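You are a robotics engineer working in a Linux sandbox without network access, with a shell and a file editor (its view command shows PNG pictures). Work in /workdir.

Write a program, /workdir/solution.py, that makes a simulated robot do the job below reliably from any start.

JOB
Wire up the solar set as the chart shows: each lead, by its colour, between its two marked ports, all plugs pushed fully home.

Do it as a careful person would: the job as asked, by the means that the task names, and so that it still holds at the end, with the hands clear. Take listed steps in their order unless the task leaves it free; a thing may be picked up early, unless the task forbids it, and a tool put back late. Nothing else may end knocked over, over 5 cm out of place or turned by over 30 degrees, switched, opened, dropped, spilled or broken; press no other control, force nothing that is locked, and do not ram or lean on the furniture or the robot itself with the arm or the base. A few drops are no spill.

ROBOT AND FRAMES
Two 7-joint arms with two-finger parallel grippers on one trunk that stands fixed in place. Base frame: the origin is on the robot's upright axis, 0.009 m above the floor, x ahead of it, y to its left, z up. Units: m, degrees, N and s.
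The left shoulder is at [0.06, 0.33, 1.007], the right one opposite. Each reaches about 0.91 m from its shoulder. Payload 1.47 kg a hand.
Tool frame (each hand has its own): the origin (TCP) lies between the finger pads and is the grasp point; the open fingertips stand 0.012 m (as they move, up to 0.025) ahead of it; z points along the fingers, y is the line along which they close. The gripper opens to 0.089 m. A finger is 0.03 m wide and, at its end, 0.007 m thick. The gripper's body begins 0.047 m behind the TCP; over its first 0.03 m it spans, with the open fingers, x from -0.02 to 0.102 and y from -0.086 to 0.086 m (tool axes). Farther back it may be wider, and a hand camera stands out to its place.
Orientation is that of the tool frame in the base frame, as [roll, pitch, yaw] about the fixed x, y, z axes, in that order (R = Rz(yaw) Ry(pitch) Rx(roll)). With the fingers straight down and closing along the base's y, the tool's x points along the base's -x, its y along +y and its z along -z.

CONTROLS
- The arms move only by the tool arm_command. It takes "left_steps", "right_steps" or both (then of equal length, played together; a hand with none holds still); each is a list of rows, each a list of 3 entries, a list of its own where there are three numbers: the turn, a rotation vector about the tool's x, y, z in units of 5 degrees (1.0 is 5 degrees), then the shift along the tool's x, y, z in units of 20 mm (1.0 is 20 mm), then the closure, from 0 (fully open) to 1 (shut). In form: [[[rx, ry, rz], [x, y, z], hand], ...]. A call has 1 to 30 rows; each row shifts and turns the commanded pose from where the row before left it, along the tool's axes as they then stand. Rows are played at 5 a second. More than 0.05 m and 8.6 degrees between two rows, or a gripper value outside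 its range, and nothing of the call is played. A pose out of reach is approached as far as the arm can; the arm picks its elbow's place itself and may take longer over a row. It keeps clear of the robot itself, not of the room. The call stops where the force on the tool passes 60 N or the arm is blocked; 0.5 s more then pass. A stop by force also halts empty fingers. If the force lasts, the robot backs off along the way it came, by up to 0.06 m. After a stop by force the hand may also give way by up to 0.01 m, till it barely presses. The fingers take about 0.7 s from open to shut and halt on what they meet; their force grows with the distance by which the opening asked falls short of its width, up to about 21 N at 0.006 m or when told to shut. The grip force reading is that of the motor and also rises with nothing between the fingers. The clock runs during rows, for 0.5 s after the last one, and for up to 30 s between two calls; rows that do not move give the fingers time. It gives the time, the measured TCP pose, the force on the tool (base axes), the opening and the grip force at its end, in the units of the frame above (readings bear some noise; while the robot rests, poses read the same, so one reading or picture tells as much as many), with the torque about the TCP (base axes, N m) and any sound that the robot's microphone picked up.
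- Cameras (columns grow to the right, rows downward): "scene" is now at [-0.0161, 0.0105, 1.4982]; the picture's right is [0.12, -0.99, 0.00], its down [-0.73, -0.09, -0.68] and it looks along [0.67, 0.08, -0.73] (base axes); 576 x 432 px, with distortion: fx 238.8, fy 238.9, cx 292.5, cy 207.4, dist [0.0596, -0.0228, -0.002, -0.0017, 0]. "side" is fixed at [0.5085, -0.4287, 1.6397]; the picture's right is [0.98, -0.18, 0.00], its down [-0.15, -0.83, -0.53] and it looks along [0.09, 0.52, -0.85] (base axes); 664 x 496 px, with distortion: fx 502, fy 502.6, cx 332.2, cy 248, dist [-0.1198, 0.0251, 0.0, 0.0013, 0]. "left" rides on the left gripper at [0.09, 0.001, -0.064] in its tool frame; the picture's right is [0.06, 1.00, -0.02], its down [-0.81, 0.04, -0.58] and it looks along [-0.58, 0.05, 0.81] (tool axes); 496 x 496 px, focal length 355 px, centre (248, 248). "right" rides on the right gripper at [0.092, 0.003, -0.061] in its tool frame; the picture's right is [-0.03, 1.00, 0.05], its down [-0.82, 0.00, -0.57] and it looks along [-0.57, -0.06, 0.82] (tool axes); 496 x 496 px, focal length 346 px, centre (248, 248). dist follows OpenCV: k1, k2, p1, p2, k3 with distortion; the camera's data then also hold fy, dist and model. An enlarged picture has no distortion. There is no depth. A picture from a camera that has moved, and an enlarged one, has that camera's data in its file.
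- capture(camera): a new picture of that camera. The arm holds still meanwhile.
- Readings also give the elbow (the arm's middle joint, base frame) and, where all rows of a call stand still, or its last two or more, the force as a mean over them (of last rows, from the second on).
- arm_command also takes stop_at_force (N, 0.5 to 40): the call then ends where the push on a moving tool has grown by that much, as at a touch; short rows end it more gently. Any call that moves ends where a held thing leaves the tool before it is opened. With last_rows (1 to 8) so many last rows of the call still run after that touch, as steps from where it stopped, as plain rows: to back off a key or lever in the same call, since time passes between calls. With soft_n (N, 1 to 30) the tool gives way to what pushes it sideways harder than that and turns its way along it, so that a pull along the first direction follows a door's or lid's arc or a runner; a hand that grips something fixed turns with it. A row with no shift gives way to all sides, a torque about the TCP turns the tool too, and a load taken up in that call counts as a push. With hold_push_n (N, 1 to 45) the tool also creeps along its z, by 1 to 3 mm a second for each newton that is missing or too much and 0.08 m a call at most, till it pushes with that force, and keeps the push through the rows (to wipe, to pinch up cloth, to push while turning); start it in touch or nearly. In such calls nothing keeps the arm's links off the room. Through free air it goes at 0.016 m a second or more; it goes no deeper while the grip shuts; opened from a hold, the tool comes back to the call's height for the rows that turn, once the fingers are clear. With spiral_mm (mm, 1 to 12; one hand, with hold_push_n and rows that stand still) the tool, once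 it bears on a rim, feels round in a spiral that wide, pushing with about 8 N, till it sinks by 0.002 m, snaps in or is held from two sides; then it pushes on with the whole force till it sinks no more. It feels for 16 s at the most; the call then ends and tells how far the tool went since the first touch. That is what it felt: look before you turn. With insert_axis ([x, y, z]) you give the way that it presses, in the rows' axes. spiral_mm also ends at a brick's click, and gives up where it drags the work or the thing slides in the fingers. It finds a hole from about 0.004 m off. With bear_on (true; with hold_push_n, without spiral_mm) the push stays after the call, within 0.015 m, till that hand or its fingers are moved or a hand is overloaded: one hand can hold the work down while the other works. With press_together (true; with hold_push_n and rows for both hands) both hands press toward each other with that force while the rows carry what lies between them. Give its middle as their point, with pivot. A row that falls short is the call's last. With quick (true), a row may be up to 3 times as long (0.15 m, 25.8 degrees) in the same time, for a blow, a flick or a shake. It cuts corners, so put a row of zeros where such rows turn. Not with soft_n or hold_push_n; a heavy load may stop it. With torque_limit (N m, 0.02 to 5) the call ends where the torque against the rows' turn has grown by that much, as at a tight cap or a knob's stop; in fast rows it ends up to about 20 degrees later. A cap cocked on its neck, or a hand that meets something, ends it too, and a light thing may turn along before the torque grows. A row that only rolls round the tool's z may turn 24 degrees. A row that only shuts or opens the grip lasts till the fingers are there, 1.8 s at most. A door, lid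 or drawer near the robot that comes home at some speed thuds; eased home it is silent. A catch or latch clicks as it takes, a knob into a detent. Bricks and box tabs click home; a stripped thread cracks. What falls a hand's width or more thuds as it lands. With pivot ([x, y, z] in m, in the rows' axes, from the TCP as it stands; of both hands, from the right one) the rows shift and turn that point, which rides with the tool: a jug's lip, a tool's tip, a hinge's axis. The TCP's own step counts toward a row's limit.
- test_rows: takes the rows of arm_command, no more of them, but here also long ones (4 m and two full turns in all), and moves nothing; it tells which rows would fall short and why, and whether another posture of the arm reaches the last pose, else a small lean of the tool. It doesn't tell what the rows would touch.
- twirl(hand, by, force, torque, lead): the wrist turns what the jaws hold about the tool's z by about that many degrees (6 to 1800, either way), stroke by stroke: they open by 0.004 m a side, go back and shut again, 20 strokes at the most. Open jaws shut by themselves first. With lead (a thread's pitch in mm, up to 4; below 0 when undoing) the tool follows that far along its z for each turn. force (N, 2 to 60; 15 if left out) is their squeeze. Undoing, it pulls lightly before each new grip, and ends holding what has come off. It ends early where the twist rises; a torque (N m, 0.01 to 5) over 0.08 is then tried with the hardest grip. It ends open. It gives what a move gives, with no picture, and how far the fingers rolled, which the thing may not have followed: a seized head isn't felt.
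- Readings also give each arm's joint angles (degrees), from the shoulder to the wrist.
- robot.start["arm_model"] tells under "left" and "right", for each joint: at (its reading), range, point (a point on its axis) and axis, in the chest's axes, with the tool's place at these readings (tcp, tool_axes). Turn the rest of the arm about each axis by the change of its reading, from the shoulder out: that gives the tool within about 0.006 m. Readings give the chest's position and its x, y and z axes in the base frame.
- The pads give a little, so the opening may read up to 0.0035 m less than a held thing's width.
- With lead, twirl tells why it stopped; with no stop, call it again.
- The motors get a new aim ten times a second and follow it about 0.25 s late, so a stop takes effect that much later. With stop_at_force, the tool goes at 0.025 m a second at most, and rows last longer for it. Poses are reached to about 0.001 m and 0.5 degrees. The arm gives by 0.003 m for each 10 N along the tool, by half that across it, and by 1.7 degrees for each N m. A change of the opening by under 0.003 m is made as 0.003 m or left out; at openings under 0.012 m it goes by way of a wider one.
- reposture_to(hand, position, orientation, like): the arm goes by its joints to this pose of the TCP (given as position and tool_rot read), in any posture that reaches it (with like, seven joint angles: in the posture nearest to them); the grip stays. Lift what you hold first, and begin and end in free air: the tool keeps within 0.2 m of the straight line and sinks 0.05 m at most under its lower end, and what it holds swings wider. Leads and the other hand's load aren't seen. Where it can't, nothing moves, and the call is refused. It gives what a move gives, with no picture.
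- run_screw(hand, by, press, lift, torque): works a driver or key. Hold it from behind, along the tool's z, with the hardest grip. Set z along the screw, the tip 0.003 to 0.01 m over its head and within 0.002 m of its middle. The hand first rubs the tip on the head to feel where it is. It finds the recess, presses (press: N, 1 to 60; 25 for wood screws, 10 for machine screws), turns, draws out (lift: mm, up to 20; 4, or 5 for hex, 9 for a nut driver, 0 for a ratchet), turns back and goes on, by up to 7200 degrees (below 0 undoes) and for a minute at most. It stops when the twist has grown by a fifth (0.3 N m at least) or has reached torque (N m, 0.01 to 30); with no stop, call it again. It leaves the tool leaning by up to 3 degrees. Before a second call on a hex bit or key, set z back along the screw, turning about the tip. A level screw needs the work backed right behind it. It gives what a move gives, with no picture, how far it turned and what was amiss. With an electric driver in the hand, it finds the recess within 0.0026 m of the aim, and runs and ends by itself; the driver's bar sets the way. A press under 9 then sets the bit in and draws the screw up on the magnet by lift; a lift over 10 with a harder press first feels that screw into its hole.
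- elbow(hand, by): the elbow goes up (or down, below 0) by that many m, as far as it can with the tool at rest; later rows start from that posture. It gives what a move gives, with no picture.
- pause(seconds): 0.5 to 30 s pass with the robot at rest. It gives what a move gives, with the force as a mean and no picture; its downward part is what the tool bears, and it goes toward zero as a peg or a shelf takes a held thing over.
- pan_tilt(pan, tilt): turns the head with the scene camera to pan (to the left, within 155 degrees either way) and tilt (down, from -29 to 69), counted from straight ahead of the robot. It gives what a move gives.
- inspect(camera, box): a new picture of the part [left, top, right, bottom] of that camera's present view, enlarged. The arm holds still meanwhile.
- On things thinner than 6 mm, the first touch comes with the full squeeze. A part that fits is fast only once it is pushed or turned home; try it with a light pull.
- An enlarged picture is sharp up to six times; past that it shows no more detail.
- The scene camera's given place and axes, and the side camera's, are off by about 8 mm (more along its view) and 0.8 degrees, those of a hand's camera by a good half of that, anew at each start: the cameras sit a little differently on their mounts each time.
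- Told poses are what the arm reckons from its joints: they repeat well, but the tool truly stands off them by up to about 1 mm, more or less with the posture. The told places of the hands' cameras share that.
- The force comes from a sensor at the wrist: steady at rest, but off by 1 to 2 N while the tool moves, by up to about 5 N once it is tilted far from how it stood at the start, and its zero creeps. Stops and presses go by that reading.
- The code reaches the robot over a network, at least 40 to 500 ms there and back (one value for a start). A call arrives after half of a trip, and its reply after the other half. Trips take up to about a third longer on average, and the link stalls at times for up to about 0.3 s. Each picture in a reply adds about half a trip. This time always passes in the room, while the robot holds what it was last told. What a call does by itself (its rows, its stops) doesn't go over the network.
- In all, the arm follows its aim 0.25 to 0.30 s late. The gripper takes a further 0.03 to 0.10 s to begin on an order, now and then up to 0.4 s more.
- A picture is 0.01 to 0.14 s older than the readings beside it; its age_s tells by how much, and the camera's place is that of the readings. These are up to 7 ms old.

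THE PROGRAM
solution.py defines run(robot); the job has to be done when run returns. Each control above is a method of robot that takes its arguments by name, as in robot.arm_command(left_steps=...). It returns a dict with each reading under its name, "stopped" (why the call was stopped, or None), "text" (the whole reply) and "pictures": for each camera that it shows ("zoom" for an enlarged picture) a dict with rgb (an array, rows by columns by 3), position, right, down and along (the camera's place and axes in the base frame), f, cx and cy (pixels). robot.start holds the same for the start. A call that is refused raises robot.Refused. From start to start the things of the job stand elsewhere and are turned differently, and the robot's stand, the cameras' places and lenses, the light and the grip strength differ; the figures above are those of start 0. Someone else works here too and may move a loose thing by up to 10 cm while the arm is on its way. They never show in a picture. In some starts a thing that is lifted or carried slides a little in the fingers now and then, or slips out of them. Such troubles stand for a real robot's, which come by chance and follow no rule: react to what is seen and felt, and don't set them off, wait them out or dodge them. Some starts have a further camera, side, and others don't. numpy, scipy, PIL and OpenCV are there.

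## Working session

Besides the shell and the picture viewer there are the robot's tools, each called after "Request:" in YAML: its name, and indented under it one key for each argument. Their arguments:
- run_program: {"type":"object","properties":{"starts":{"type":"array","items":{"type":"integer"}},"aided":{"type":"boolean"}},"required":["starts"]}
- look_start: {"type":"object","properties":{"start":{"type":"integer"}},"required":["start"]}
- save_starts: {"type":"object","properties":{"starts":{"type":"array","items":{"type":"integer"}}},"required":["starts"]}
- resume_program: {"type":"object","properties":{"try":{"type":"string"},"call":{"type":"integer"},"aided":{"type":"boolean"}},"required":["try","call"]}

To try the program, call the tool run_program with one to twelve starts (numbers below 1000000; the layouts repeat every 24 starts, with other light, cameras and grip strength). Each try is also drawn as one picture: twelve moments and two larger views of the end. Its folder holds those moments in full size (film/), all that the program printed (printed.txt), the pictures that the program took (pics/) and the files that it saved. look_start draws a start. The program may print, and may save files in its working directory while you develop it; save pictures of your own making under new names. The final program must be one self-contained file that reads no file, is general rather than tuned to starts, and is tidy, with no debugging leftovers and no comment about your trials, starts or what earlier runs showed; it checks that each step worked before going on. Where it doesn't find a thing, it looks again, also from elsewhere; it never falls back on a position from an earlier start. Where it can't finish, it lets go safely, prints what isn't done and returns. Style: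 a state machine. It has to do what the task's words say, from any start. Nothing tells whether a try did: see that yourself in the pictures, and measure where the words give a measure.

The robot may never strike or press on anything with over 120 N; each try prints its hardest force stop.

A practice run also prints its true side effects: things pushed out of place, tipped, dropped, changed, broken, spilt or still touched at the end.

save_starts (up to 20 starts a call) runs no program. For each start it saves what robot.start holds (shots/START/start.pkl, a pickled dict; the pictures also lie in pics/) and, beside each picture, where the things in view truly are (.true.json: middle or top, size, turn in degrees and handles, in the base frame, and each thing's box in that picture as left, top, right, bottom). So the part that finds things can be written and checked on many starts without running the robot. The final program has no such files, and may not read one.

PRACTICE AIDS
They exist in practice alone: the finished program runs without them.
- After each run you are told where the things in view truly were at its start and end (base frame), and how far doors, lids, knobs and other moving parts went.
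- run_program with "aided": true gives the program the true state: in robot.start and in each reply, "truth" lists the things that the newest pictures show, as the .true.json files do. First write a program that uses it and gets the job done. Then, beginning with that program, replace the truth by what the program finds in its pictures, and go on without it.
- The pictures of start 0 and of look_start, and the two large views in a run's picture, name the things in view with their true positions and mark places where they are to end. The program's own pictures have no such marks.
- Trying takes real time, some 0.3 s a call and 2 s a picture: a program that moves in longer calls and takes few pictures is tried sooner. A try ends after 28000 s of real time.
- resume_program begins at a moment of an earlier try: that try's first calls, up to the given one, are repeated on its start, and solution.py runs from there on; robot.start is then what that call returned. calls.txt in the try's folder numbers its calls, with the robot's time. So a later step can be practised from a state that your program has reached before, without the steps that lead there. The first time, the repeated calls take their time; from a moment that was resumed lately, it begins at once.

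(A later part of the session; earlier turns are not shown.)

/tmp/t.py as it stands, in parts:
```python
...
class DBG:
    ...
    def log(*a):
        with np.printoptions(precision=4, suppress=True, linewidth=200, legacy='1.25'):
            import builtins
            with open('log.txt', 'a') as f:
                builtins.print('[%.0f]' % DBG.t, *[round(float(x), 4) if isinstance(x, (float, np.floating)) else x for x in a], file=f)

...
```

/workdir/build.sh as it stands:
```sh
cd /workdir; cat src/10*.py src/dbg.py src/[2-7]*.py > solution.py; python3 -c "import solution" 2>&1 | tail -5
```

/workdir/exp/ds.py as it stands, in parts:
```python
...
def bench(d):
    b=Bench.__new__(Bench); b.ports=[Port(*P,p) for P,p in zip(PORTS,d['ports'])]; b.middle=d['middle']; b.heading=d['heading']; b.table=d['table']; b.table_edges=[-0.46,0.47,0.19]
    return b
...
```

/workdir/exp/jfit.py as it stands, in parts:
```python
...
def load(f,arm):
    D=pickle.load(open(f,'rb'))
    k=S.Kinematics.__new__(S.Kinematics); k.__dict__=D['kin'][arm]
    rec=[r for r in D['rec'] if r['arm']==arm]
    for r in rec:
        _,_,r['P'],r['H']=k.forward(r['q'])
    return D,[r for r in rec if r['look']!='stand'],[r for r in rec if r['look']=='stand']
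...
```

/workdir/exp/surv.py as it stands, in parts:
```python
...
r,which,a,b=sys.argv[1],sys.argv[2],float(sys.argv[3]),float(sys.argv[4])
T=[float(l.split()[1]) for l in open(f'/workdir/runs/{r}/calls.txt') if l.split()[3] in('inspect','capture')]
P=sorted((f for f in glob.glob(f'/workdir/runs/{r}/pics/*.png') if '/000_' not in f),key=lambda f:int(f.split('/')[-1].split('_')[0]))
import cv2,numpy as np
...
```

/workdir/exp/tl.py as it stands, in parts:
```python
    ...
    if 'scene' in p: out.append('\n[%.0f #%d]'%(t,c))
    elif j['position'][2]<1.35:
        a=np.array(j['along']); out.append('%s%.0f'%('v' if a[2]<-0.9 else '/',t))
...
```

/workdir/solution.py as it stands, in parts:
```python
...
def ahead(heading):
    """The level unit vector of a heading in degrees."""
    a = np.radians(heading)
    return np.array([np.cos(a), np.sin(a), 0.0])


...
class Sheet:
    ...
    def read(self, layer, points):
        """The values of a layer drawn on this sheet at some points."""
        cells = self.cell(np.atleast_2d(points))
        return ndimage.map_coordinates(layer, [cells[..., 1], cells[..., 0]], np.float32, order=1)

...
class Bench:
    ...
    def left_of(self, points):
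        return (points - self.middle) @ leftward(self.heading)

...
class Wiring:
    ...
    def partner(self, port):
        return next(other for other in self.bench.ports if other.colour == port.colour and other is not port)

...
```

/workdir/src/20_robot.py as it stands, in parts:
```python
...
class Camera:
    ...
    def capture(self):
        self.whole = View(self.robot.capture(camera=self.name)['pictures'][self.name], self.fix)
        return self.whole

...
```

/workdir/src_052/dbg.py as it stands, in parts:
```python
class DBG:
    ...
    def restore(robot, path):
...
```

View /tmp/m.png

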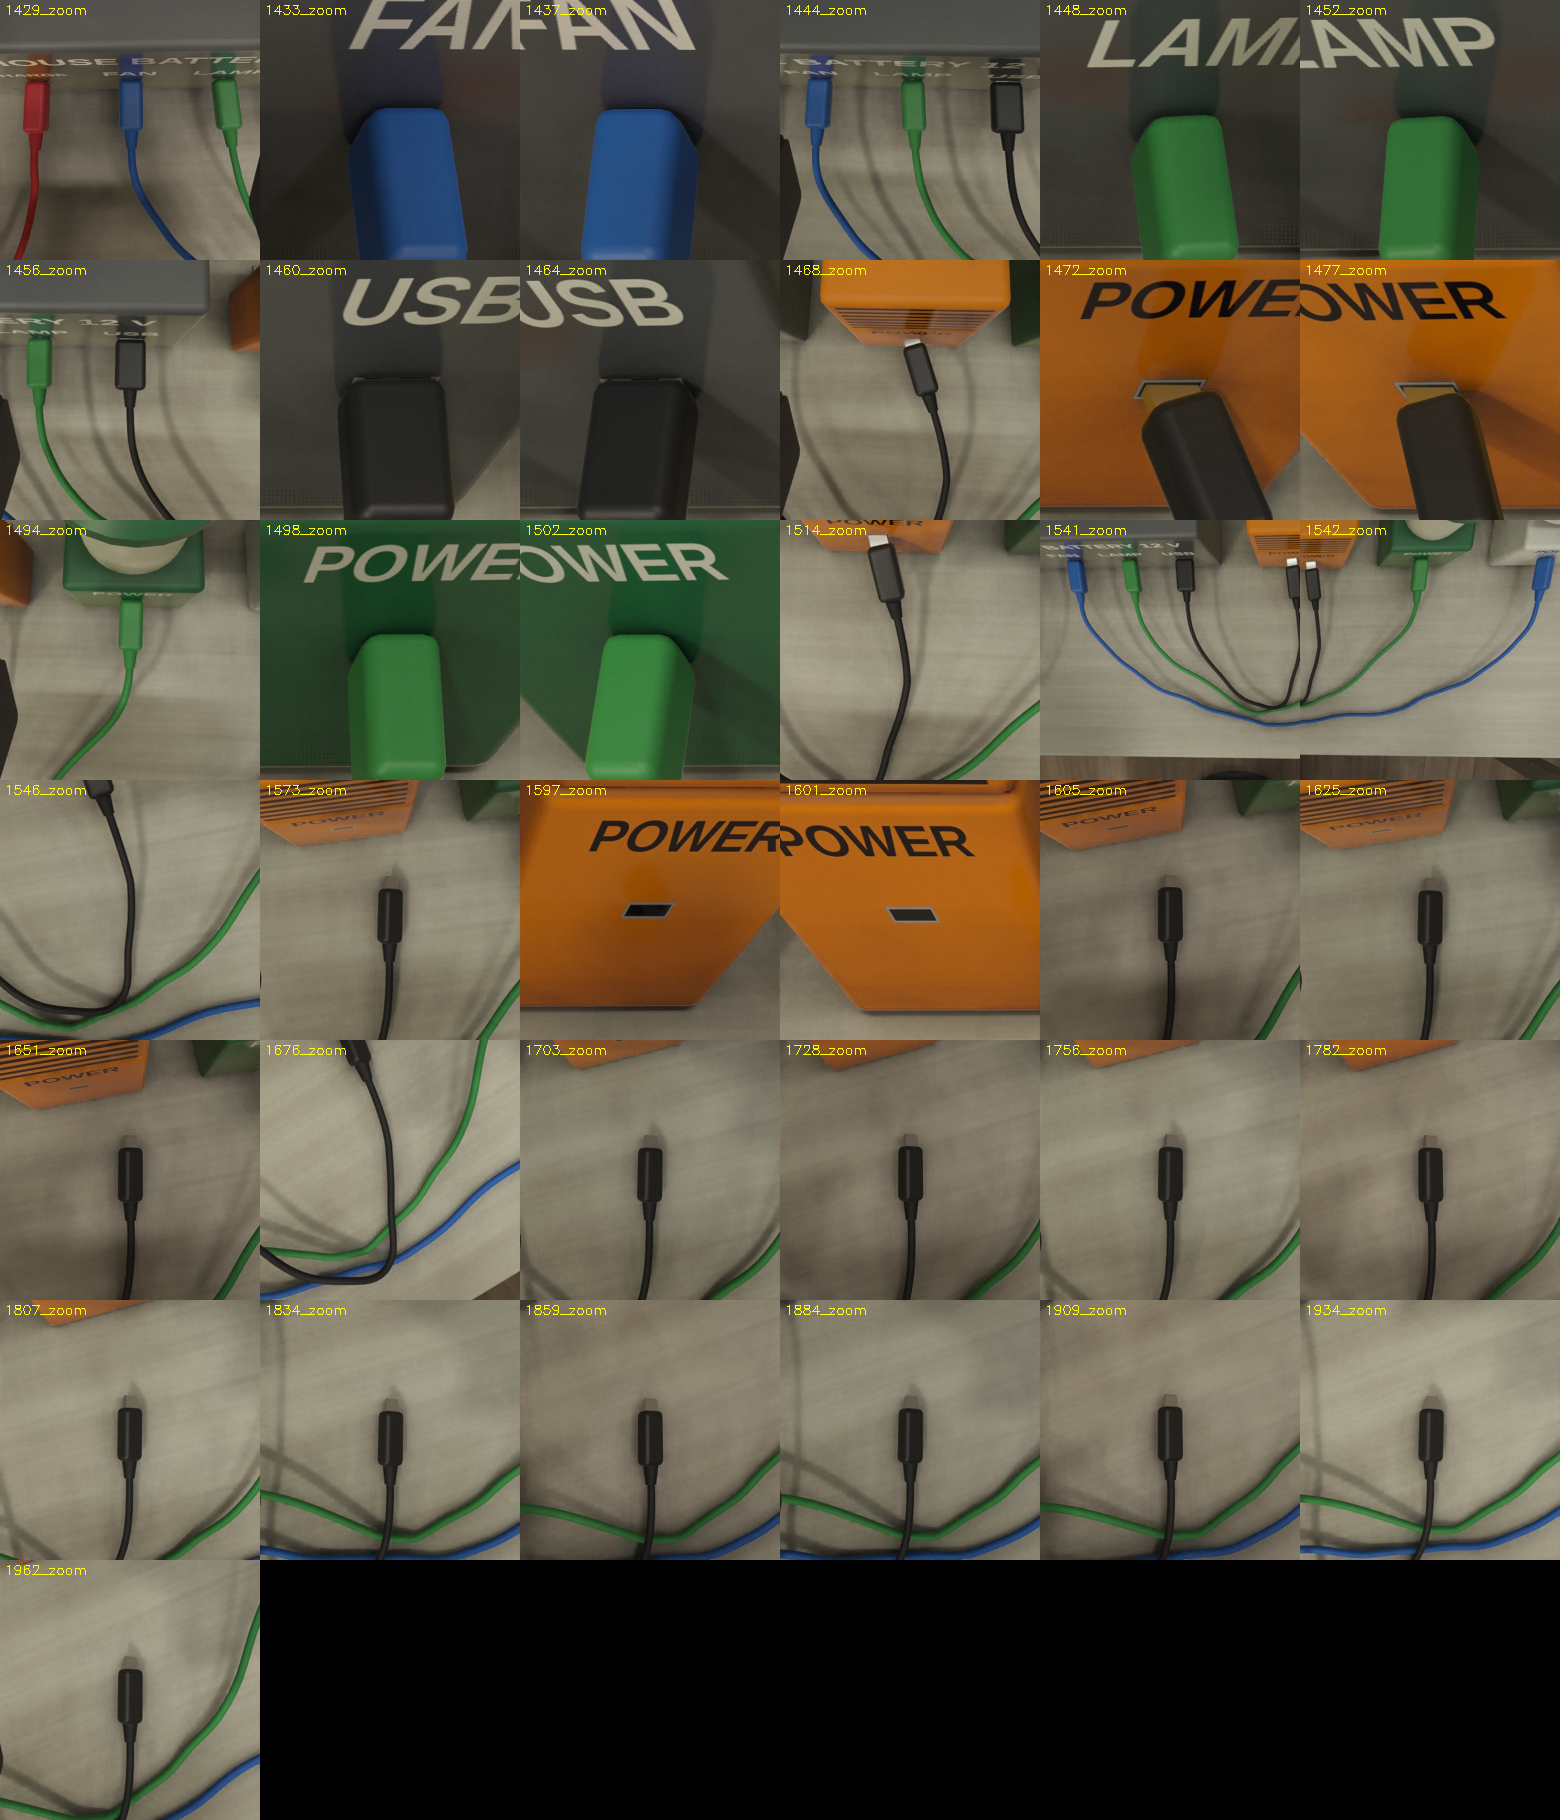

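```bash
cd /workdir && cat > exp/hand.py <<'E'
# usage: python3 exp/hand.py RUN t0 t1 cols width : the hands' pictures between two times
import sys,glob,json,cv2,numpy as np
r,a,b=sys.argv[1],float(sys.argv[2]),float(sys.argv[3])
T=[float(l.split()[1]) for l in open(f'/workdir/runs/{r}/calls.txt') if l.split()[3] in('inspect','capture')]
P=sorted((f for f in glob.glob(f'/workdir/runs/{r}/pics/*.png') if '/000_' not in f),key=lambda f:int(f.split('/')[-1].split('_')[0]))
cols=int(sys.argv[4]); w=int(sys.argv[5])
ims=[]
for t,p in zip(T,P):
    if a<=t<=b and json.load(open(p[:-4]+'.json'))['position'][2]<1.35:
        im=cv2.resize(cv2.imread(p),(w,w),interpolation=cv2.INTER_AREA)
        cv2.putText(im,'%.0f'%t,(4,14),0,0.5,(0,255,255),1); ims.append(im)
while len(ims)%cols: ims.append(ims[0]*0)
cv2.imwrite('/tmp/m.png',np.vstack([np.hstack(ims[i:i+cols]) for i in range(0,len(ims),cols)]))
E
python3 exp/hand.py 053_start127 920 1640 7 230
```

```text
(no output)
```

View /tmp/m.png

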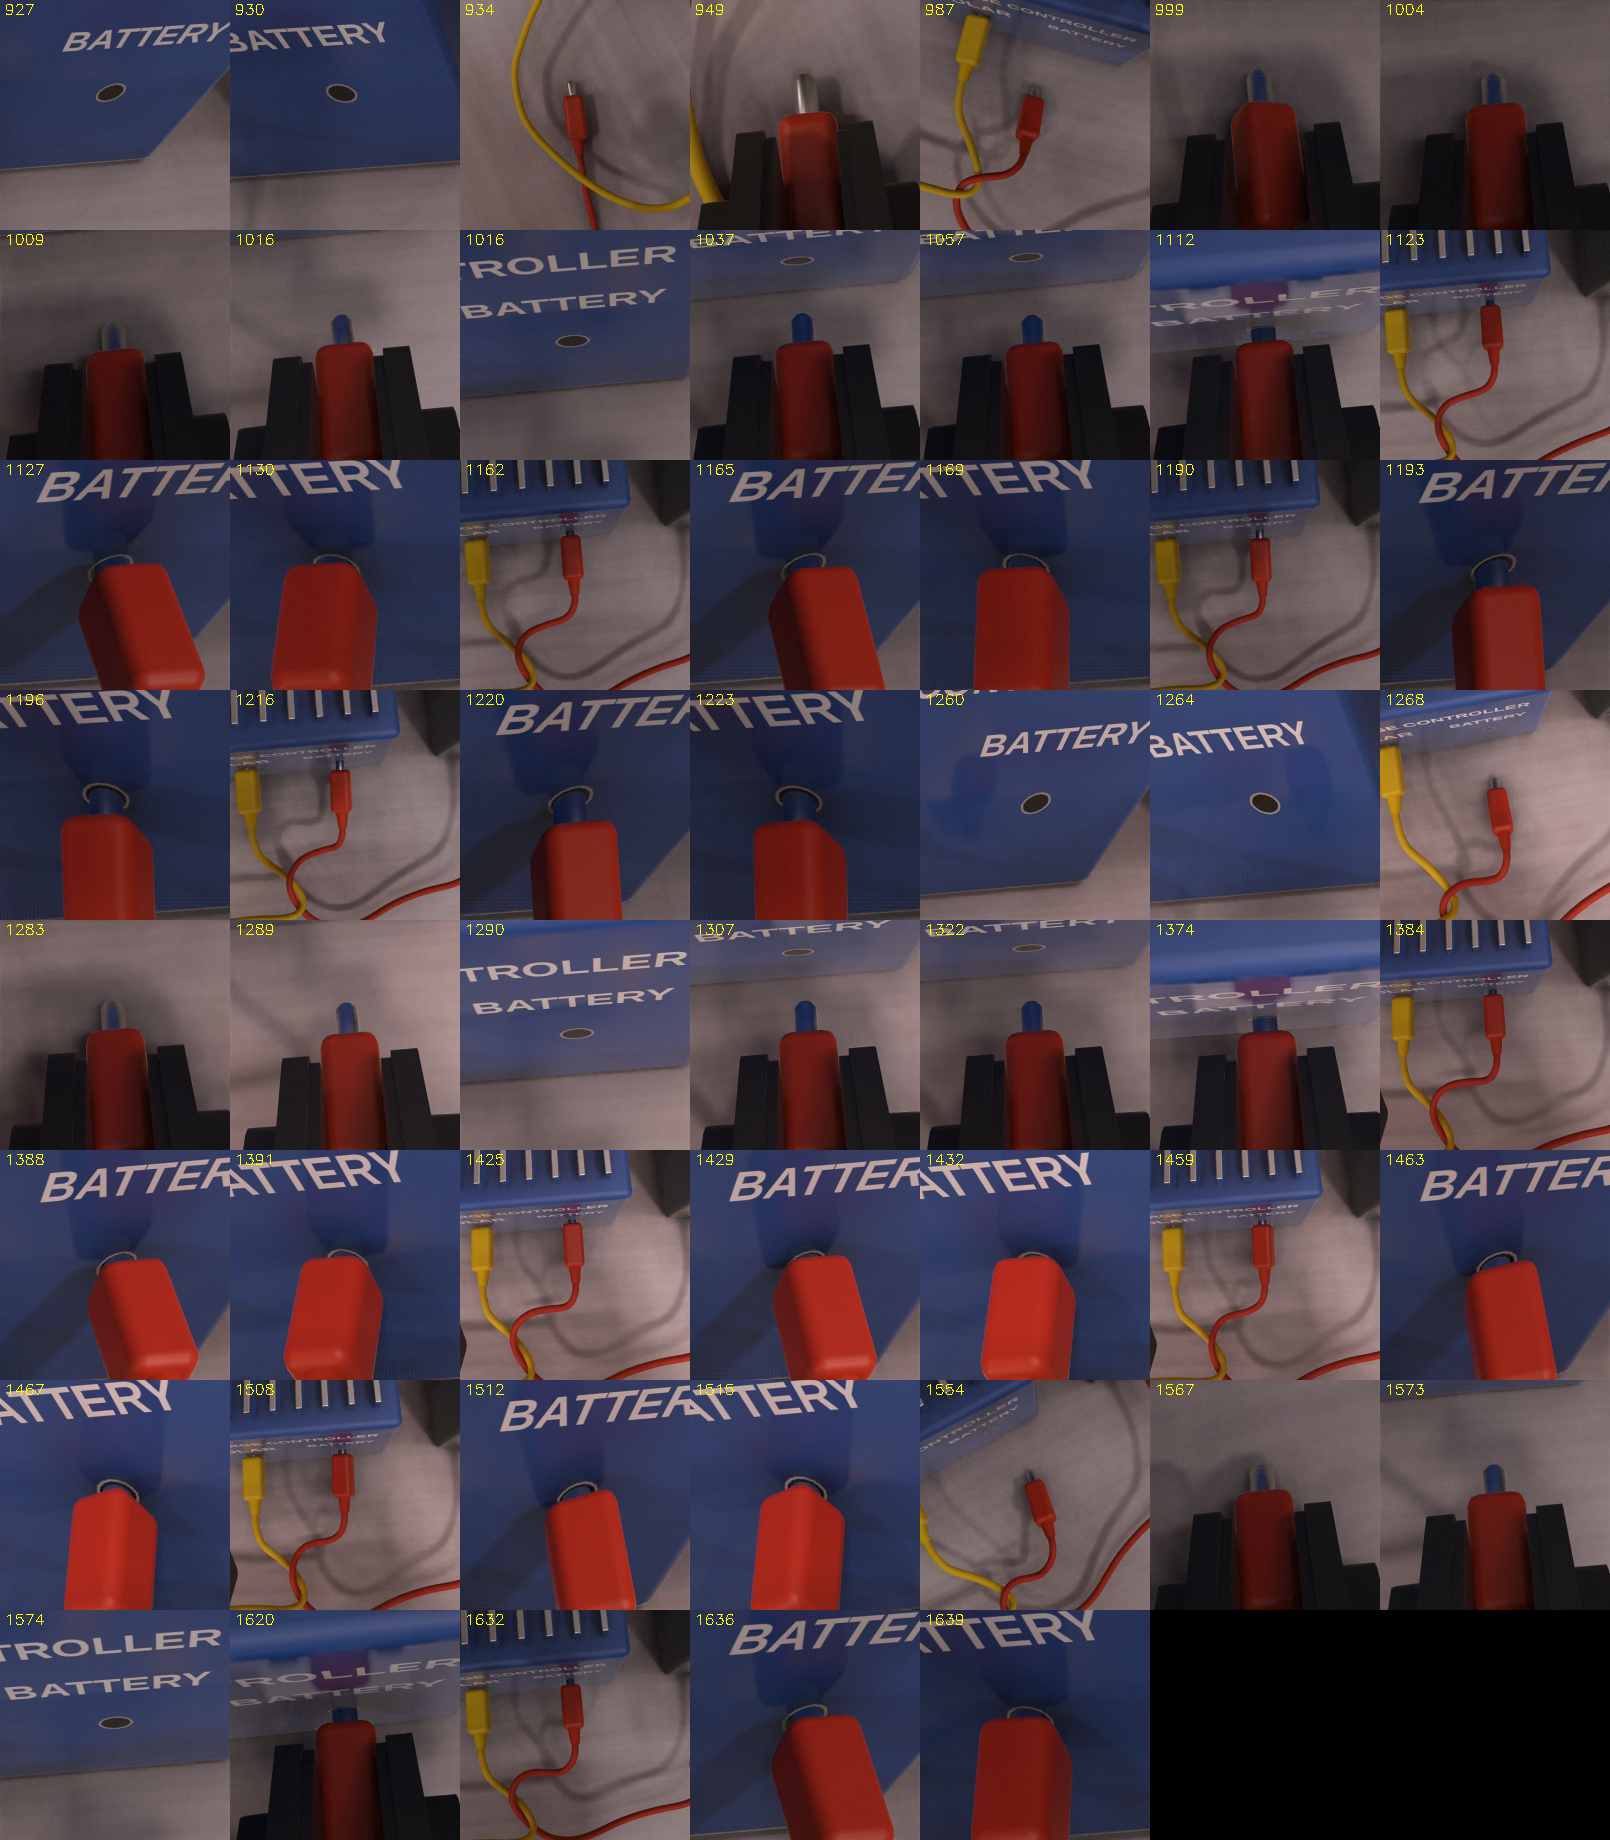

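```bash
cd /workdir && cp -r src src_053 && sh build.sh && cat tale.py; grep -n "DBG" src/70*.py | cut -c1-190; grep -n -m30 "" runs/052_start102/log.txt | tail -12 | cut -c1-200; ls -d runs/04[3-9]* runs/05* | wc -l; cat seg.sh; ls exp
```

```text
# usage: tale.py 020 : one compact line of errands per start
import sys,re,glob
for r in sorted(glob.glob('/workdir/runs/%s*'%sys.argv[1])):
    out=[];n=-1
    for l in open(r+'/log.txt'):
        if '] pic ' in l: n+=1
        m=re.search(r">> (take|drag|haul)_\w+ \('(.*?)'",l)
        if m: w=m[2].split(); out.append('%d%s%s'%(n,m[1][0].upper() if m[1]!='drag' else 'd',(w[1] if w[-1]=='POWER' else w[-1]).lower()[:3]+('2' if w[-2:]==['FAN','POWER'] else '')))
        m=re.search(r'\] drag (\w+) (\w+) (\w+)',l)
        if m: out[-1]+='.'+('P' if m[2]=='True' else m[1][:3])+'^'*(m[3]=='True')
        m=re.search(r'SETBACK (.*)',l)
        if m:
            k=[v for k,v in {'no room':'room','no longer':'gone','cannot be taken':'lost','come down':'down','come along':'along','alone':'width','sit well':'sit','caught':'caught','missed':'missed','follow':'way','not go into':'into','not go home':'home'}.items() if k in m[1]]
            out.append('!'+(k[0] if k else m[1][:40]))
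        if '] pushed' in l and 'snap' not in l: out.append('rim')
        if '] rock' in l: out.append('ROCK')
        if '] pressed' in l: out.append('PRESS')
        if 'MSG' in l: out.append('{'+re.search(r"\['(.*?)'",l)[1][-60:][:28]+'}' if 'heard' in l else '{slip}' if 'left the tool' in l else '{msg}')
        if '>> look_again' in l: out.append('LOOK')
    t=' '.join(out).replace(' !','!'); t=re.sub(r'( \{msg\})+',' {m}',t); t=re.sub(r'(?: rim){2,}',lambda m:' rim%d'%(len(m[0])//4),t); print(r.split('_start')[1]+':',t)
66:            DBG.log('>>', state.__name__, self.errand and (str(self.errand.port), self.errand.arm.name) if state.__name__ in ('take_plug', 'drag_lead', 'haul_lead') else '')  # DBG
70:                DBG.log('SETBACK', setback, '' if isinstance(setback, Setback) else 'BUG ' + __import__('traceback').format_exc())  # DBG
103:                DBG.log('SETBACK measure_row', port)  # DBG
110:        DBG.snapshot(self)  # DBG
135:        DBG.survey(self)  # DBG
180:        DBG.log('choose', [(e.port.colour, e.port.label, e.arm.name[0], 'H' if e.haul else 'T' if not e.dragged else 'P' if e.plug else e.dragged[:3], round(float(e.grip.cost), 1)) for e
329:        DBG.log('touch', (touch - self.bench.table) * 1000, touch, arm.force, bool(arm.stopped))  # DBG
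350:            DBG.near(self, view, [])  # DBG
369:        DBG.log('drag', colour, bool(errand.plug), grip.raised, bench.in_row_measures(point), bench.in_row_measures(point + shift), 'turn %.0f skew %.0f tilt %.0f crowd %.0f' % (turn, sk
372:        DBG.log('drag width', arm.width, arm.force)  # DBG
395:        DBG.log('overbend', len(poses) * 15 - 15)  # DBG
424:            DBG.near(self, view, near)  # DBG
480:            DBG.log('crowd', grip and grip.crowd)  # DBG
484:                DBG.log('SETBACK no room')  # DBG
500:        DBG.log('width', arm.width, plug.width, plug.length, plug.score, arm.force, grip.cost, grip.crowd, grip.crossed)  # DBG
501:        DBG.inhand(self, 'shut')  # DBG
557:        DBG.log('hold', (shoulder - guess) @ ahead(heading) * 1000, arm.width, errand.shoulder[1] * -1000, errand.skew)  # DBG
565:            DBG.log('bad width', width)  # DBG
580:        DBG.inhand(self, 'carried')  # DBG
592:            DBG.log('aside', errand.port.kind, aside * 1000, (view.on_plane(pixel, errand.socket, ahead(heading)) - errand.socket)[2] * 1000, errand.shoulder[1] * -1000)  # DBG
594:        else: DBG.log('aside', errand.port.kind, 'none')  # DBG
616:            DBG.log('pushed', (tip - depth) * 1000, arm.heard)  # DBG
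624:                DBG.inhand(self, 'left')  # DBG
644:        DBG.begin(errand.port, lambda p: tip - depth_at(p))  # DBG
653:            DBG.log('rock', pitch, roll, depth * 1000)  # DBG
679:        DBG.near(self, view, [])  # DBG
684:        DBG.log('gap', port, port.filled, body, gap * 1000, snapped)  # DBG
713:        DBG.log('boot', arm.width, arm.force)  # DBG
728:        DBG.begin(port, lambda p: errand.gap + (start - p) @ inward)  # DBG
732:        DBG.log('pressed', (arm.position - start) * 1000, arm.heard)  # DBG
772:            DBG.log('spread')  # DBG
790:                DBG.log('tip over', position)  # DBG
818:        DBG.end(self)  # DBG
19:[140] adjust left [ 0.4  1.9 -3.1 -3.7 -4.3 -0.7  0.   0.3 -0.3 -0.1 -0.  -0.8 -0.1] miss 0.10 0.26 OUT [0.7043 0.4078 0.7803]
20:[140] >> survey 
21:[148] edges -0.476 0.49 0.196
22:[148] pic 1
23:[148] >> choose 
24:[148] choose [('yellow', 'SOLAR', 'l', 'P', -2.2), ('yellow', 'SOLAR', 'l', 'yel', -2.1), ('yellow', 'SOLAR', 'l', 'yel', -2.1), ('yellow', 'OUT', 'l', 'P', -2.4), ('yellow', 'OUT', 'l', 'yel', -2.
25:[148] >> measure_port 
26:[148] >> take_plug ('CABIN FAN POWER', 'right')
27:[167] touch 0.1646 0.7417 [ 1.   0.9 -1. ] True
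28:[170] hold 0.3 0.0127 -0.15 0
29:[170] width 0.0127 0.0122 0.0267 1.0 [ 0.9  0.8 -1.4] 0.0 0.0 False
30:[170] >> carry_plug 
76
# usage: sh seg.sh 017_start0 t0 t1 [width]
awk -F'[][]' -v a=$2 -v b=$3 '$2+0>=a && $2+0<=b' /workdir/runs/$1/log.txt | grep -v -e '>> [cnmsrp]' -e adjust | cut -c1-${4:-140}
base.py
cal.py
calfit.py
calset.pkl
calset.py
choice.py
col.py
dark.py
ds.py
e1.py
e2.py
edges.py
entry.py
finals.py
first.py
hand.py
held.py
held2.py
jfit.py
jfit2.py
jfit3.py
kin.py
lay.py
moved.py
n2.py
n3.py
n4.py
nv.py
peek.py
peril.py
plan.py
portset.pkl
portset.py
porttest.pkl
porttest.py
porttest2.py
replay.py
scan.py
scan2.py
scan3.py
see.py
snaps.py
surv.py
tl.py
tries.py
tv.py
unused.py
widths.py
```

```bash
cd /workdir && cat exp/replay.py | head -60; cat > exp/loops.py <<'E'
import sys,glob,re,numpy as np,cv2
import solution as S
for r in sorted(glob.glob('/workdir/runs/04[3567]_*')+glob.glob('/workdir/runs/05[2-9]_*')):
    try: log=open(r+'/log.txt').read()
    except Exception: continue
    snaps=sorted(glob.glob(r+'/snap_*.pkl'))
    L=[(float(m[1]),m[2]) for m in re.finditer(r'^\[(\d+)\] (.*)$',log,re.M)]
    Ws=[]
    for f in snaps:
        try: w=S.DBG.restore(None,f); Ws.append((S.DBG.t,w))
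        except Exception as e: print(f,e); break
    for (t0,a),(t1,b) in zip(Ws,Ws[1:]):
        seg=[l for t,l in L if t0+1<t<=t1+0.5]
        m=[re.search(r">> take_plug \('(.*?)'",l) for l in seg]; m=[x for x in m if x]
        if not m or not any('carry_plug' in l for l in seg): continue
        port=[p for p in a.bench.ports if str(p)==m[0][1]][0]
        pl=b.loose[port.colour]
        if not pl: continue
        if len(pl)==2:
            ps=sorted([p for p in a.bench.ports if p.colour==port.colour],key=lambda p:a.bench.left_of(p.point))
            plug=sorted(pl,key=lambda p:a.bench.left_of(p.middle))[ps.index(port)]
        else: plug=pl[0]
        res=[l[:46] for l in seg if 'SETBACK' in l]+['rim']*sum(l.startswith('pushed') and 'snap' not in l for l in seg)+['ROCK']*sum(l.startswith('rock') for l in seg)
        hit=False
        for c in S.COLOURS:
            ends=[p for p in a.bench.ports if p.colour==c and p.filled]
            if c==port.colour or len(ends)<2: continue
            poly=np.float32(np.vstack([ends[0].point+S.ahead(a.bench.heading)*.05,ends[0].point,b.cords[c],ends[1].point,ends[1].point+S.ahead(a.bench.heading)*.05])[:,:2])
            ins=cv2.pointPolygonTest(poly,tuple(map(float,plug.middle[:2])),True)
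            lo,hi=sorted(a.bench.left_of(e.point) for e in ends)
            if (ins>0)!=(lo<a.bench.left_of(port.point)<hi):
                hit=True; print(r[14:],int(t0),port.colour,port.label,'x',c,'%.0f'%(ins*1000),'partner' if a.partner(port).filled else '',res)
        if not hit and any('along' in x for x in res): print('    other',r[14:],int(t0),port.colour,port.label,res)
E
python3 exp/loops.py 2>&1 | tail -50
```

```text
import sys,glob,json,re,os; sys.path.insert(0,'/workdir')
from solution import *
import solution
class R:
    Refused=KeyError
LOG=[]
solution.DBG.log=staticmethod(lambda *a: LOG.append(a)); solution.DBG.survey=staticmethod(lambda w:0)
def pic(p):
    d=json.load(open(p+'.json')); d['rgb']=cv2.imread(p+'.png')[...,::-1]; return d
def states(run,only=None):
    num=lambda p:int(os.path.basename(p).split('_')[0])
    zooms=sorted(map(num,glob.glob(run+'/pics/*_zoom.png'))); snaps=sorted(glob.glob(run+'/snap_*.pkl'))
    scenes=sorted(map(num,glob.glob(run+'/pics/*_scene.png')))[-len(snaps):]
    for k,(f,n) in enumerate(zip(snaps,scenes)):
        if only is not None and k not in only: continue
        w=solution.DBG.restore(R(),f); t=solution.DBG.t; b=w.bench
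        views=[View(pic(run+'/pics/%03d_zoom'%z),b.head.fix) for z in [z for z in zooms if z>n][:4]]
        b.table_edges=b.table_edges or b.find_table_edges(views)
        w.take_stock(b.top_view(views,b.spot(0,0.09,5*MM),1.1,0.28,MM))
        yield k,t,w
043_start87 960 blue FAN x red 22 partner []
043_start90 934 black USB x green -51 partner []
043_start92 722 red BATTERY x yellow 33 partner ['SETBACK the red plug did not come along']
043_start92 1319 black USB x green -74 partner []
043_start92 1570 blue FAN x red 2 partner ['SETBACK the blue plug does not sit well in the']
046_start100 1098 green POWER x blue -33 partner []
047_start101 962 blue POWER x green 56 partner []
047_start101 962 blue POWER x black 33 partner []
    other 047_start101 1412 black POWER ['SETBACK the black plug did not come along ']
047_start108 874 blue POWER x green 19  []
047_start112 426 red BATTERY x yellow 20 partner ['SETBACK the red plug did not come along ']
047_start85 673 yellow SOLAR x red 25 partner []
052_start102 920 red BATTERY x yellow 18  ['SETBACK the red plug did not come along ']
052_start102 982 red CHARGE x blue 27  []
052_start107 1307 blue FAN x red 34 partner []
    other 052_start114 355 black POWER ['SETBACK the black plug did not come along ']
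052_start83 880 blue FAN x red 34 partner []
```

```bash
cd /workdir && sed -n 1578,1584p runs/053_start124/calls.txt; cat > solution.py <<'E'
def run(robot):
    s = robot.start
    print({k: s[k] for k in s if 'width' in k or 'position' in k or 'rot' in k})
    hand = min(('left', 'right'), key=lambda h: s[h + '_position'][2])
    robot.capture(camera=hand)
    robot.inspect(camera=hand, box=[170, 130, 330, 290])
E
```

```text
1578 1966.3 s arm_command
1579 1970.1 s arm_command
1580 1971.0 s arm_command
1581 1972.2 s arm_command
1582 1973.1 s arm_command
1583 1974.2 s arm_command
1584 1976.0 s arm_command
```

Request:
resume_program:
  try: "053_start124"
  call: 1581

```text
start 124: the program ran to its end; ended at 1977 s after 2 calls; force stops 0; side effects: black lead b is still touched; black lead is still touched; picture: runs/054_start124/film.png
truly, at the start (base frame, m): yellow lead middle [0.649, 0.198, 0.743]; yellow plug middle [0.679, 0.337, 0.746], turned 4.0 degrees; yellow plug middle [0.627, 0.054, 0.746], turned 179.0 degrees; red lead middle [0.678, 0.038, 0.743]; red plug middle [0.676, 0.182, 0.746], turned 15.0 degrees; red plug middle [0.651, -0.102, 0.746], turned 153.0 degrees; blue lead middle [0.526, 0.01, 0.743]; blue plug middle [0.591, 0.26, 0.746], turned -68.0 degrees; blue plug middle [0.524, -0.255, 0.746], turned -135.0 degrees; green lead middle [0.564, -0.238, 0.743]; green plug middle [0.564, -0.04, 0.746], turned 2.0 degrees; green plug middle [0.529, -0.434, 0.746], turned 176.0 degrees; black lead middle [0.624, -0.324, 0.743]; black plug middle [0.675, -0.185, 0.745], turned -16.0 degrees; black plug middle [0.583, -0.463, 0.745], turned -179.0 degrees
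truly, at the end (base frame, m): yellow lead middle [0.663, 0.199, 0.772]; yellow plug middle [0.737, 0.276, 0.78], turned -95.0 degrees; yellow plug middle [0.718, 0.138, 0.78], turned -98.0 degrees; red lead middle [0.626, 0.049, 0.778]; red plug middle [0.709, 0.08, 0.78], turned 147.0 degrees; red plug middle [0.696, -0.013, 0.779], turned 152.0 degrees; blue lead middle [0.491, -0.088, 0.723]; blue plug middle [0.689, -0.063, 0.78], turned -98.0 degrees; blue plug middle [0.516, -0.229, 0.75], turned -100.0 degrees; green lead middle [0.581, -0.226, 0.759]; green plug middle [0.682, -0.114, 0.78], turned -98.0 degrees; green plug middle [0.646, -0.361, 0.78], turned -98.0 degrees; black lead middle [0.584, -0.236, 0.749]; black plug middle [0.654, -0.259, 0.745], turned -145.0 degrees; black plug middle [0.651, -0.282, 0.777], turned -88.0 degrees
{'left_position': [0.4456, 0.4702, 1.2702], 'left_tool_rot': [-179.8, -30.2, 19.7], 'left_width': 0.0601, 'right_position': [0.6101, -0.2685, 0.7687], 'right_tool_rot': [-179.8, -45.1, -18.3], 'right_width': 0.0028, 'chest position': [-0.0001, -0.0002, 1.007]}
```

```bash
cd /workdir && python3 - <<'E'
import glob,re
for r in sorted(glob.glob('runs/0[345]*/log.txt')):
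    cur=None;out=[]
    for l in open(r):
        m=re.search(r">> (take|drag)_\w+ \('(.*?)'",l)
        if m: cur=m[2].split()[1][:3]+m[2].split()[-1][:3]
        m=re.search(r'bad width (\S+)',l)
        if m and cur in('RADPOW','BATUSB'): out.append('%s%s:%.1f'%(l.split()[0],cur[0],float(m[1])*1000))
        if '] spread' in l: out.append('spread')
        if '] tip over' in l: out.append('tip')
        m=re.search(r'\] width (\S+)',l)
        if m and out and cur in('RADPOW','BATUSB'): out.append('ok%s%.1f'%(cur[0],float(m[1])*1000))
    if out: print(r[5:-8],' '.join(out))
W={'RADPOW':[],'BATUSB':[]}
for r in sorted(glob.glob('runs/0[45]*/log.txt')):
    for l in open(r):
        m=re.search(r">> (take|drag)_\w+ \('(.*?)'",l)
        if m: cur=m[2].split()[1][:3]+m[2].split()[-1][:3]
        m=re.search(r'\] width (\S+)',l)
        if m and cur in W: W[cur].append(round(float(m[1])*1000,1))
for k in W: print(k,sorted(W[k])[:6],sorted(W[k])[-6:])
E
```

```text
032_start64 [1569]R:16.8 [1603]R:9.7 [1676]R:9.7 [1710]R:9.7 [1785]R:9.7 [1819]R:9.7 [1893]R:9.7 [1926]R:9.7 [2000]R:9.7 [2038]R:9.7 [2114]R:9.7 [2148]R:9.7
035_start76 [1126]B:8.8 tip [1164]B:8.8 tip [1199]B:8.8 tip [1236]B:8.8 tip [1274]B:8.8 tip [1343]B:8.8 tip [1380]B:8.8 tip [1416]B:8.8 tip [1452]B:8.8 tip [1485]B:8.8 tip
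036_start76 [484]B:8.8 spread tip [528]B:18.8 [565]B:18.8 [599]B:18.8 [629]B:18.8 okB18.4
037_start68 [1188]B:18.8 okB18.3 okB18.0 okB18.3 okB18.3 [1852]B:20.0 [1886]B:19.7 okB18.0 [2004]B:19.1 [2038]B:20.9
040_start68 [228]B:18.8
047_start112 [1673]R:5.9 okR13.5
052_start106 [1267]R:4.0 [1477]R:9.2 spread tip okR12.0
052_start82 [865]R:2.4 okR12.1
RADPOW [11.9, 11.9, 11.9, 12.0, 12.0, 12.0] [14.0, 14.0, 14.0, 14.1, 14.1, 14.1]
BATUSB [15.6, 15.9, 16.0, 16.0, 16.0, 16.0] [16.9, 16.9, 17.1, 17.2, 18.4, 19.0]
```

```bash
cd /workdir && sh build.sh; grep -H "\] width 0.01[89]" runs/0[345]*/log.txt | cut -c1-60; for r in 036_start76 037_start68; do echo == $r; grep -A22 -m2 "\] width 0.018" runs/$r/log.txt | grep -e width -e hold -e pushed -e SETB -e gap | cut -c1-90; done; r=$(grep -l "\] width 0.019" runs/0[45]*/log.txt | head -1); echo $r; grep -A25 "\] width 0.019" $r | grep -e width -e hold -e pushed -e SETB -e gap | cut -c1-90; r=$(grep -l "\] width 0.0184" runs/0[45]*/log.txt | head -1); echo $r; grep -A25 "\] width 0.0184" $r | grep -e width -e hold -e pushed -e SETB -e gap | cut -c1-90
```

```text
runs/036_start76/log.txt:[741] width 0.0184 0.0165 0.027 0.9
runs/037_start68/log.txt:[204] width 0.018 0.0162 0.0266 0.9
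runs/037_start68/log.txt:[792] width 0.0183 0.0164 0.0269 0.
runs/037_start68/log.txt:[836] width 0.0183 0.0165 0.0271 0.
runs/037_start68/log.txt:[896] width 0.0183 0.0164 0.0272 0.
runs/037_start68/log.txt:[942] width 0.018 0.0164 0.0269 0.9
runs/037_start68/log.txt:[1232] width 0.0183 0.0164 0.0271 0
runs/037_start68/log.txt:[1279] width 0.018 0.0164 0.0269 0.
runs/037_start68/log.txt:[1324] width 0.0183 0.0164 0.027 0.
runs/037_start68/log.txt:[1818] width 0.0183 0.0163 0.0269 0
runs/037_start68/log.txt:[1932] width 0.018 0.0164 0.0269 0.
runs/039_start68/log.txt:[211] width 0.0183 0.0163 0.0268 0.
runs/039_start68/log.txt:[263] width 0.018 0.0163 0.0267 0.9
runs/046_start99/log.txt:[718] width 0.0184 0.0164 0.0271 1.
runs/046_start99/log.txt:[780] width 0.019 0.0164 0.0271 1.0
== 036_start76
[741] width 0.0184 0.0165 0.027 0.9822 [ 1.1 -0.8 -0.5] 0.0 0.0 False
[749] hold -0.0 0.0184 -1.2 2
[759] pushed 6.8351 []
[762] hold -1.5 0.0168 -0.0056 0
[776] pushed -0.4853 ['heard: snap']
[784] gap HOUSE BATTERY USB True 138.0 -0.0962 True
[816] hold 0.3 0.0128 -0.0368 0
== 037_start68
[204] width 0.018 0.0162 0.0266 0.9998 [-1.9 -0.8 -0.8] 1.2799 4.0 False
[204] SETBACK the black plug does not sit well in the fingers
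[248] hold -0.9 0.0128 0.1148 0
[248] width 0.0128 0.0134 0.0284 1.0 [-0.2 -0.3 -0.2] 0.0 0.0 False
[259] hold 0.0 0.0133 0.1148 0
[284] pushed 2.8781 []
[285] hold -0.3 0.0133 -0.0368 0
[792] width 0.0183 0.0164 0.0269 0.9364 [-1.6 -0.9 -0.9] 1.2983 9.0 False
[792] SETBACK the black plug does not sit well in the fingers
[827] hold -1.05 0.0183 5.5163 10
[832] hold 0.9 0.0183 3.864 12
[836] hold -0.3 0.0183 5.6649 10
[836] width 0.0183 0.0165 0.0271 0.7762 [-0.8 -0.1  0. ] 1.4432 13.0 False
[836] SETBACK the black plug does not sit well in the fingers
runs/046_start99/log.txt
[780] width 0.019 0.0164 0.0271 1.0 [ 0.4  0.6 -0.8] 4.5 0.0 False
[780] SETBACK the black plug does not sit well in the fingers
[819] drag width 0.0027 [ 0.2  0.6 -0.9]
[866] hold -0.45 0.0167 -0.1166 0
[866] width 0.0167 0.0163 0.027 1.0 [0.8 1.4 2. ] 0.0 0.0 False
[876] hold 0.45 0.0167 0.0332 0
runs/046_start99/log.txt
[718] width 0.0184 0.0164 0.0271 1.0 [0.6 1.6 0.6] 4.0 0.0 False
[718] SETBACK the black plug does not sit well in the fingers
[763] hold 0.15 0.019 8.3652 16
[769] hold 0.3 0.019 8.3649 16
[774] hold 0.3 0.019 8.3649 16
[780] hold -0.15 0.019 7.9152 16
[780] width 0.019 0.0164 0.0271 1.0 [ 0.4  0.6 -0.8] 4.5 0.0 False
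[780] SETBACK the black plug does not sit well in the fingers
```

```bash
cd /workdir && sed -n '160,200p;340,352p;540,570p;718,738p;793,812p' src/70_machine.py | cut -c1-170; cat ed.py; cat final.sh
```

```text
            ports.sort(key=lambda port: self.bench.left_of(port.point))
            ends.sort(key=lambda end: self.bench.left_of(end[0].middle))
        return [(port, *end) for port, end in zip(ports, ends)]

    def unseen_end(self, colour, cord):
        """The likely plug at the beginning of a cord, and the cord with what may hang over the table's edge."""
        if self.bench.table_margin(cord[0]) < 0.015:
            cord = np.vstack([cord[0] + np.outer(np.arange(12, 0, -1) * CORD_STEP, unit(cord[0] - cord[4])), cord])
        return end_plug(colour, cord[::4]), cord

    def choose(self):
        """Saves a lead from sliding off the table, or frees a cornered plug, or else picks the easiest to plug in."""
        bench, errands = self.bench, []
        for colour in COLOURS:
            ends = self.lead_ends(colour)
            in_peril = len(self.open_ports(colour)) == 2 and any(on_brink(bench, plug, cord) for _, plug, cord in ends)
            for port, plug, cord in (end for end in ends if end[0].attempts < MOST_ATTEMPTS):
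                errands += self.edge_errands(port, plug, cord, in_peril) + self.hauling_errands(port, plug, cord)
                errands += (self.plug_errands(port, plug, cord, in_peril)
                            or self.drag_errands(port, plug, cord) + self.clearing_errands(port, plug))
        DBG.log('choose', [(e.port.colour, e.port.label, e.arm.name[0], 'H' if e.haul else 'T' if not e.dragged else 'P' if e.plug else e.dragged[:3], round(float(e.grip.
        if errands:
            self.errand = min(errands, key=lambda errand: errand.grip.cost + 0.4 * errand.port.attempts)
            self.errand.port.attempts += 1
            self.checked.clear()
            return self.haul_lead if self.errand.haul else self.drag_lead if self.errand.dragged else self.measure_port
        hopeful = any(not port.filled and port.attempts < MOST_ATTEMPTS for port in bench.ports)
        if hopeful and self.further_looks < MOST_LOOKS:
            return self.look_again
        self.to_check = sorted((port for port in bench.ports if port.filled and port not in self.checked),
                               key=lambda port: (port.plugged_by.side, bench.left_of(port.point)))
        return self.next_check if self.to_check else self.finish

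    def plug_errands(self, port, plug, cord, in_peril):
        """Ways to take a plug straight to its port; once that is done, its lead can no longer fall."""
        errands = []
        if not plug.score and self.bench.table_margin(plug.middle) < 0.015:
            return []
        for arm in self.bench.arms:
            failures = self.failures_at(port, arm, plug.middle)
            grip = failures < 2 and port not in self.crowded and plug_grip(self.bench, self.view, arm, plug, port)
        hold = errand.hold
        axes = tool_axes(heading_of(errand.grip.axes[:, 0]), 35)
        if errand.plug:
            view, plug = self.look_at_plug(axes)
            holds = [(plug.point(along * MM), plug.heading, max(plug.width, 0.011)) for along in (-4, 4, 10)]
        else:
            view = bench.look_down(arm, colour, hold, axes)
            cord = view.cord(colour)
            holds = [(cord[i], heading_of(cord[i - 2] - cord[i + 2]), CORD_WIDTH) for i in range(2, len(cord) - 2)
                     if level_distance(cord[i], hold) < 0.014]
            DBG.near(self, view, [])  # DBG
        grips = [(drag_grip(bench, view, [arm], colour, *hold), *hold) for hold in holds]
        grips = [option for option in grips if option[0]]
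        arm.set_opening(0)
        if plug_kind(partner.colour, arm.width) != errand.port.kind and not partner.filled:
            errand.port = partner if arm in partner.as_seen_by else errand.port
        self.check_width()
        shoulder = arm.position + arm.axes @ HEEL + ahead(heading_of(arm.axes[:, 2])) * SHOULDER_LEAD
        height = max(PLUG_SIZES[errand.port.kind][1], (arm.width - MM) * (errand.port.kind == 'round'))
        errand.shoulder = arm.axes.T @ (at_height(shoulder, table + height / 2) - arm.position)
        return self.sight_shoulder()

    def sight_shoulder(self):
        """Looks by how much the held plug sticks out of the fingers farther than it should."""
        errand, arm = self.errand, self.errand.arm
        heading, guess = heading_of(arm.axes[:, 2]), arm.position + arm.axes @ errand.shoulder
        view = arm.camera.enlarge_about(guess, 0.025)
        guess = arm.position + arm.axes @ errand.shoulder
        shoulder, errand.skew = held_shoulder(view, errand.port.colour, arm.width, guess, heading)
        errand.shoulder = arm.axes.T @ (shoulder - arm.position)
        DBG.log('hold', (shoulder - guess) @ ahead(heading) * 1000, arm.width, errand.shoulder[1] * -1000, errand.skew)  # DBG
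        return (arm.axes @ (errand.shoulder - HEEL)) @ ahead(heading) - SHOULDER_LEAD

    def check_width(self):
        port, width = self.errand.port, self.errand.arm.width
        cornerwise = 1.45 if port.kind == 'round' else 1.22
        most = cornerwise if self.errand.grip.crowd < 5 else 1.15
        if not 0.85 < width / PLUG_SIZES[port.kind][0] < most or plug_kind(port.colour, width) != port.kind:
            DBG.log('bad width', width)  # DBG
            raise Setback(f'the fingers are not shut on the {port.colour} plug alone')

    def check_hold(self, error=None):
        """The fingers have to hold the right plug alone, and it has to stand clear of their toes."""
        self.check_width()
        inward, axes = ahead(self.bench.heading), tool_axes(self.bench.heading, TILT)
        shoulder = port.place_for(arm) - inward * errand.gap
        if errand.presses:
            start = shoulder - inward * (port.plug_length + 2.5 * MM) - axes @ TOE
        else:
            start = shoulder - inward * (SHOULDER_LEAD + 2 * MM) - UP * 0.012 - axes @ HEEL
        self.reach_around(start, axes)
        if arm.width < 2 * MM and not errand.presses:
            port.filled = False
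            raise Setback(f'there is no plug in {port}')
        DBG.begin(port, lambda p: errand.gap + (start - p) @ inward)  # DBG
        if arm.width > CORD_WIDTH:
            most, beyond = (HARDEST_PUSH, 6 * MM) if errand.presses else (FIRM_PUSH, 3 * MM)
            arm.push(inward, lambda force, _: force > most or (arm.position - start) @ inward > errand.gap + beyond)
        DBG.log('pressed', (arm.position - start) * 1000, arm.heard)  # DBG
        self.let_go(arm, 0.026)
        errand.presses += 1
        self.checked -= {near for near in self.checked if near.home and level_distance(near.point, port.point) < 0.12}
        return self.check_plug

    def pull_plug(self):

    def recover(self):
        """Lays down whatever the hand holds and takes the hand away."""
        errand, arm = self.errand, self.errand.arm
        self.errand = None
        if errand.hold is not None:
            self.failures.append(errand)
        if errand.missed:
            errand.port.missed_by.append(arm)
        if arm.closure == 1 and arm.width > MM:
            self.lay_down(errand)
            if errand.plug and errand.port.kind != 'round' and 7.5 * MM < arm.width < 10.8 * MM:
                self.spread_lead(errand)
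                self.tip_over(errand)
        if arm.aim[2] < self.bench.table + 0.1:
            self.let_go(arm, max(arm.width + 0.01 * (arm.closure == 1), 0.02))
        return self.next_check

    def finish(self):
        """Tells what is left undone and takes both hands clear."""
class F:
    def __init__(s,n):
        import glob; s.p=glob.glob('/workdir/src/%s*.py'%n)[0]; s.s=open(s.p).read()
    def __enter__(s): return s
    def __exit__(s,*a):
        if a[0] is None: open(s.p,'w').write(s.s)
    def r(s,a,b):
        assert s.s.count(a)==1,(s.s.count(a),a[:70]); s.s=s.s.replace(a,b)
    def span(s,a,b,new):
        i=s.s.index(a); j=s.s.index(b,i) if b else len(s.s); s.s=s.s[:i]+new+s.s[j:]
# builds the file without debugging lines
cd /workdir; cat src/[1-7]*.py | grep -v '# DBG$' > ${1:-solution.py}; python3 -m py_compile ${1:-solution.py} && grep -c DBG ${1:-solution.py}; awk 'length>120{print FILENAME": "FNR": "length}' ${1:-solution.py}
```

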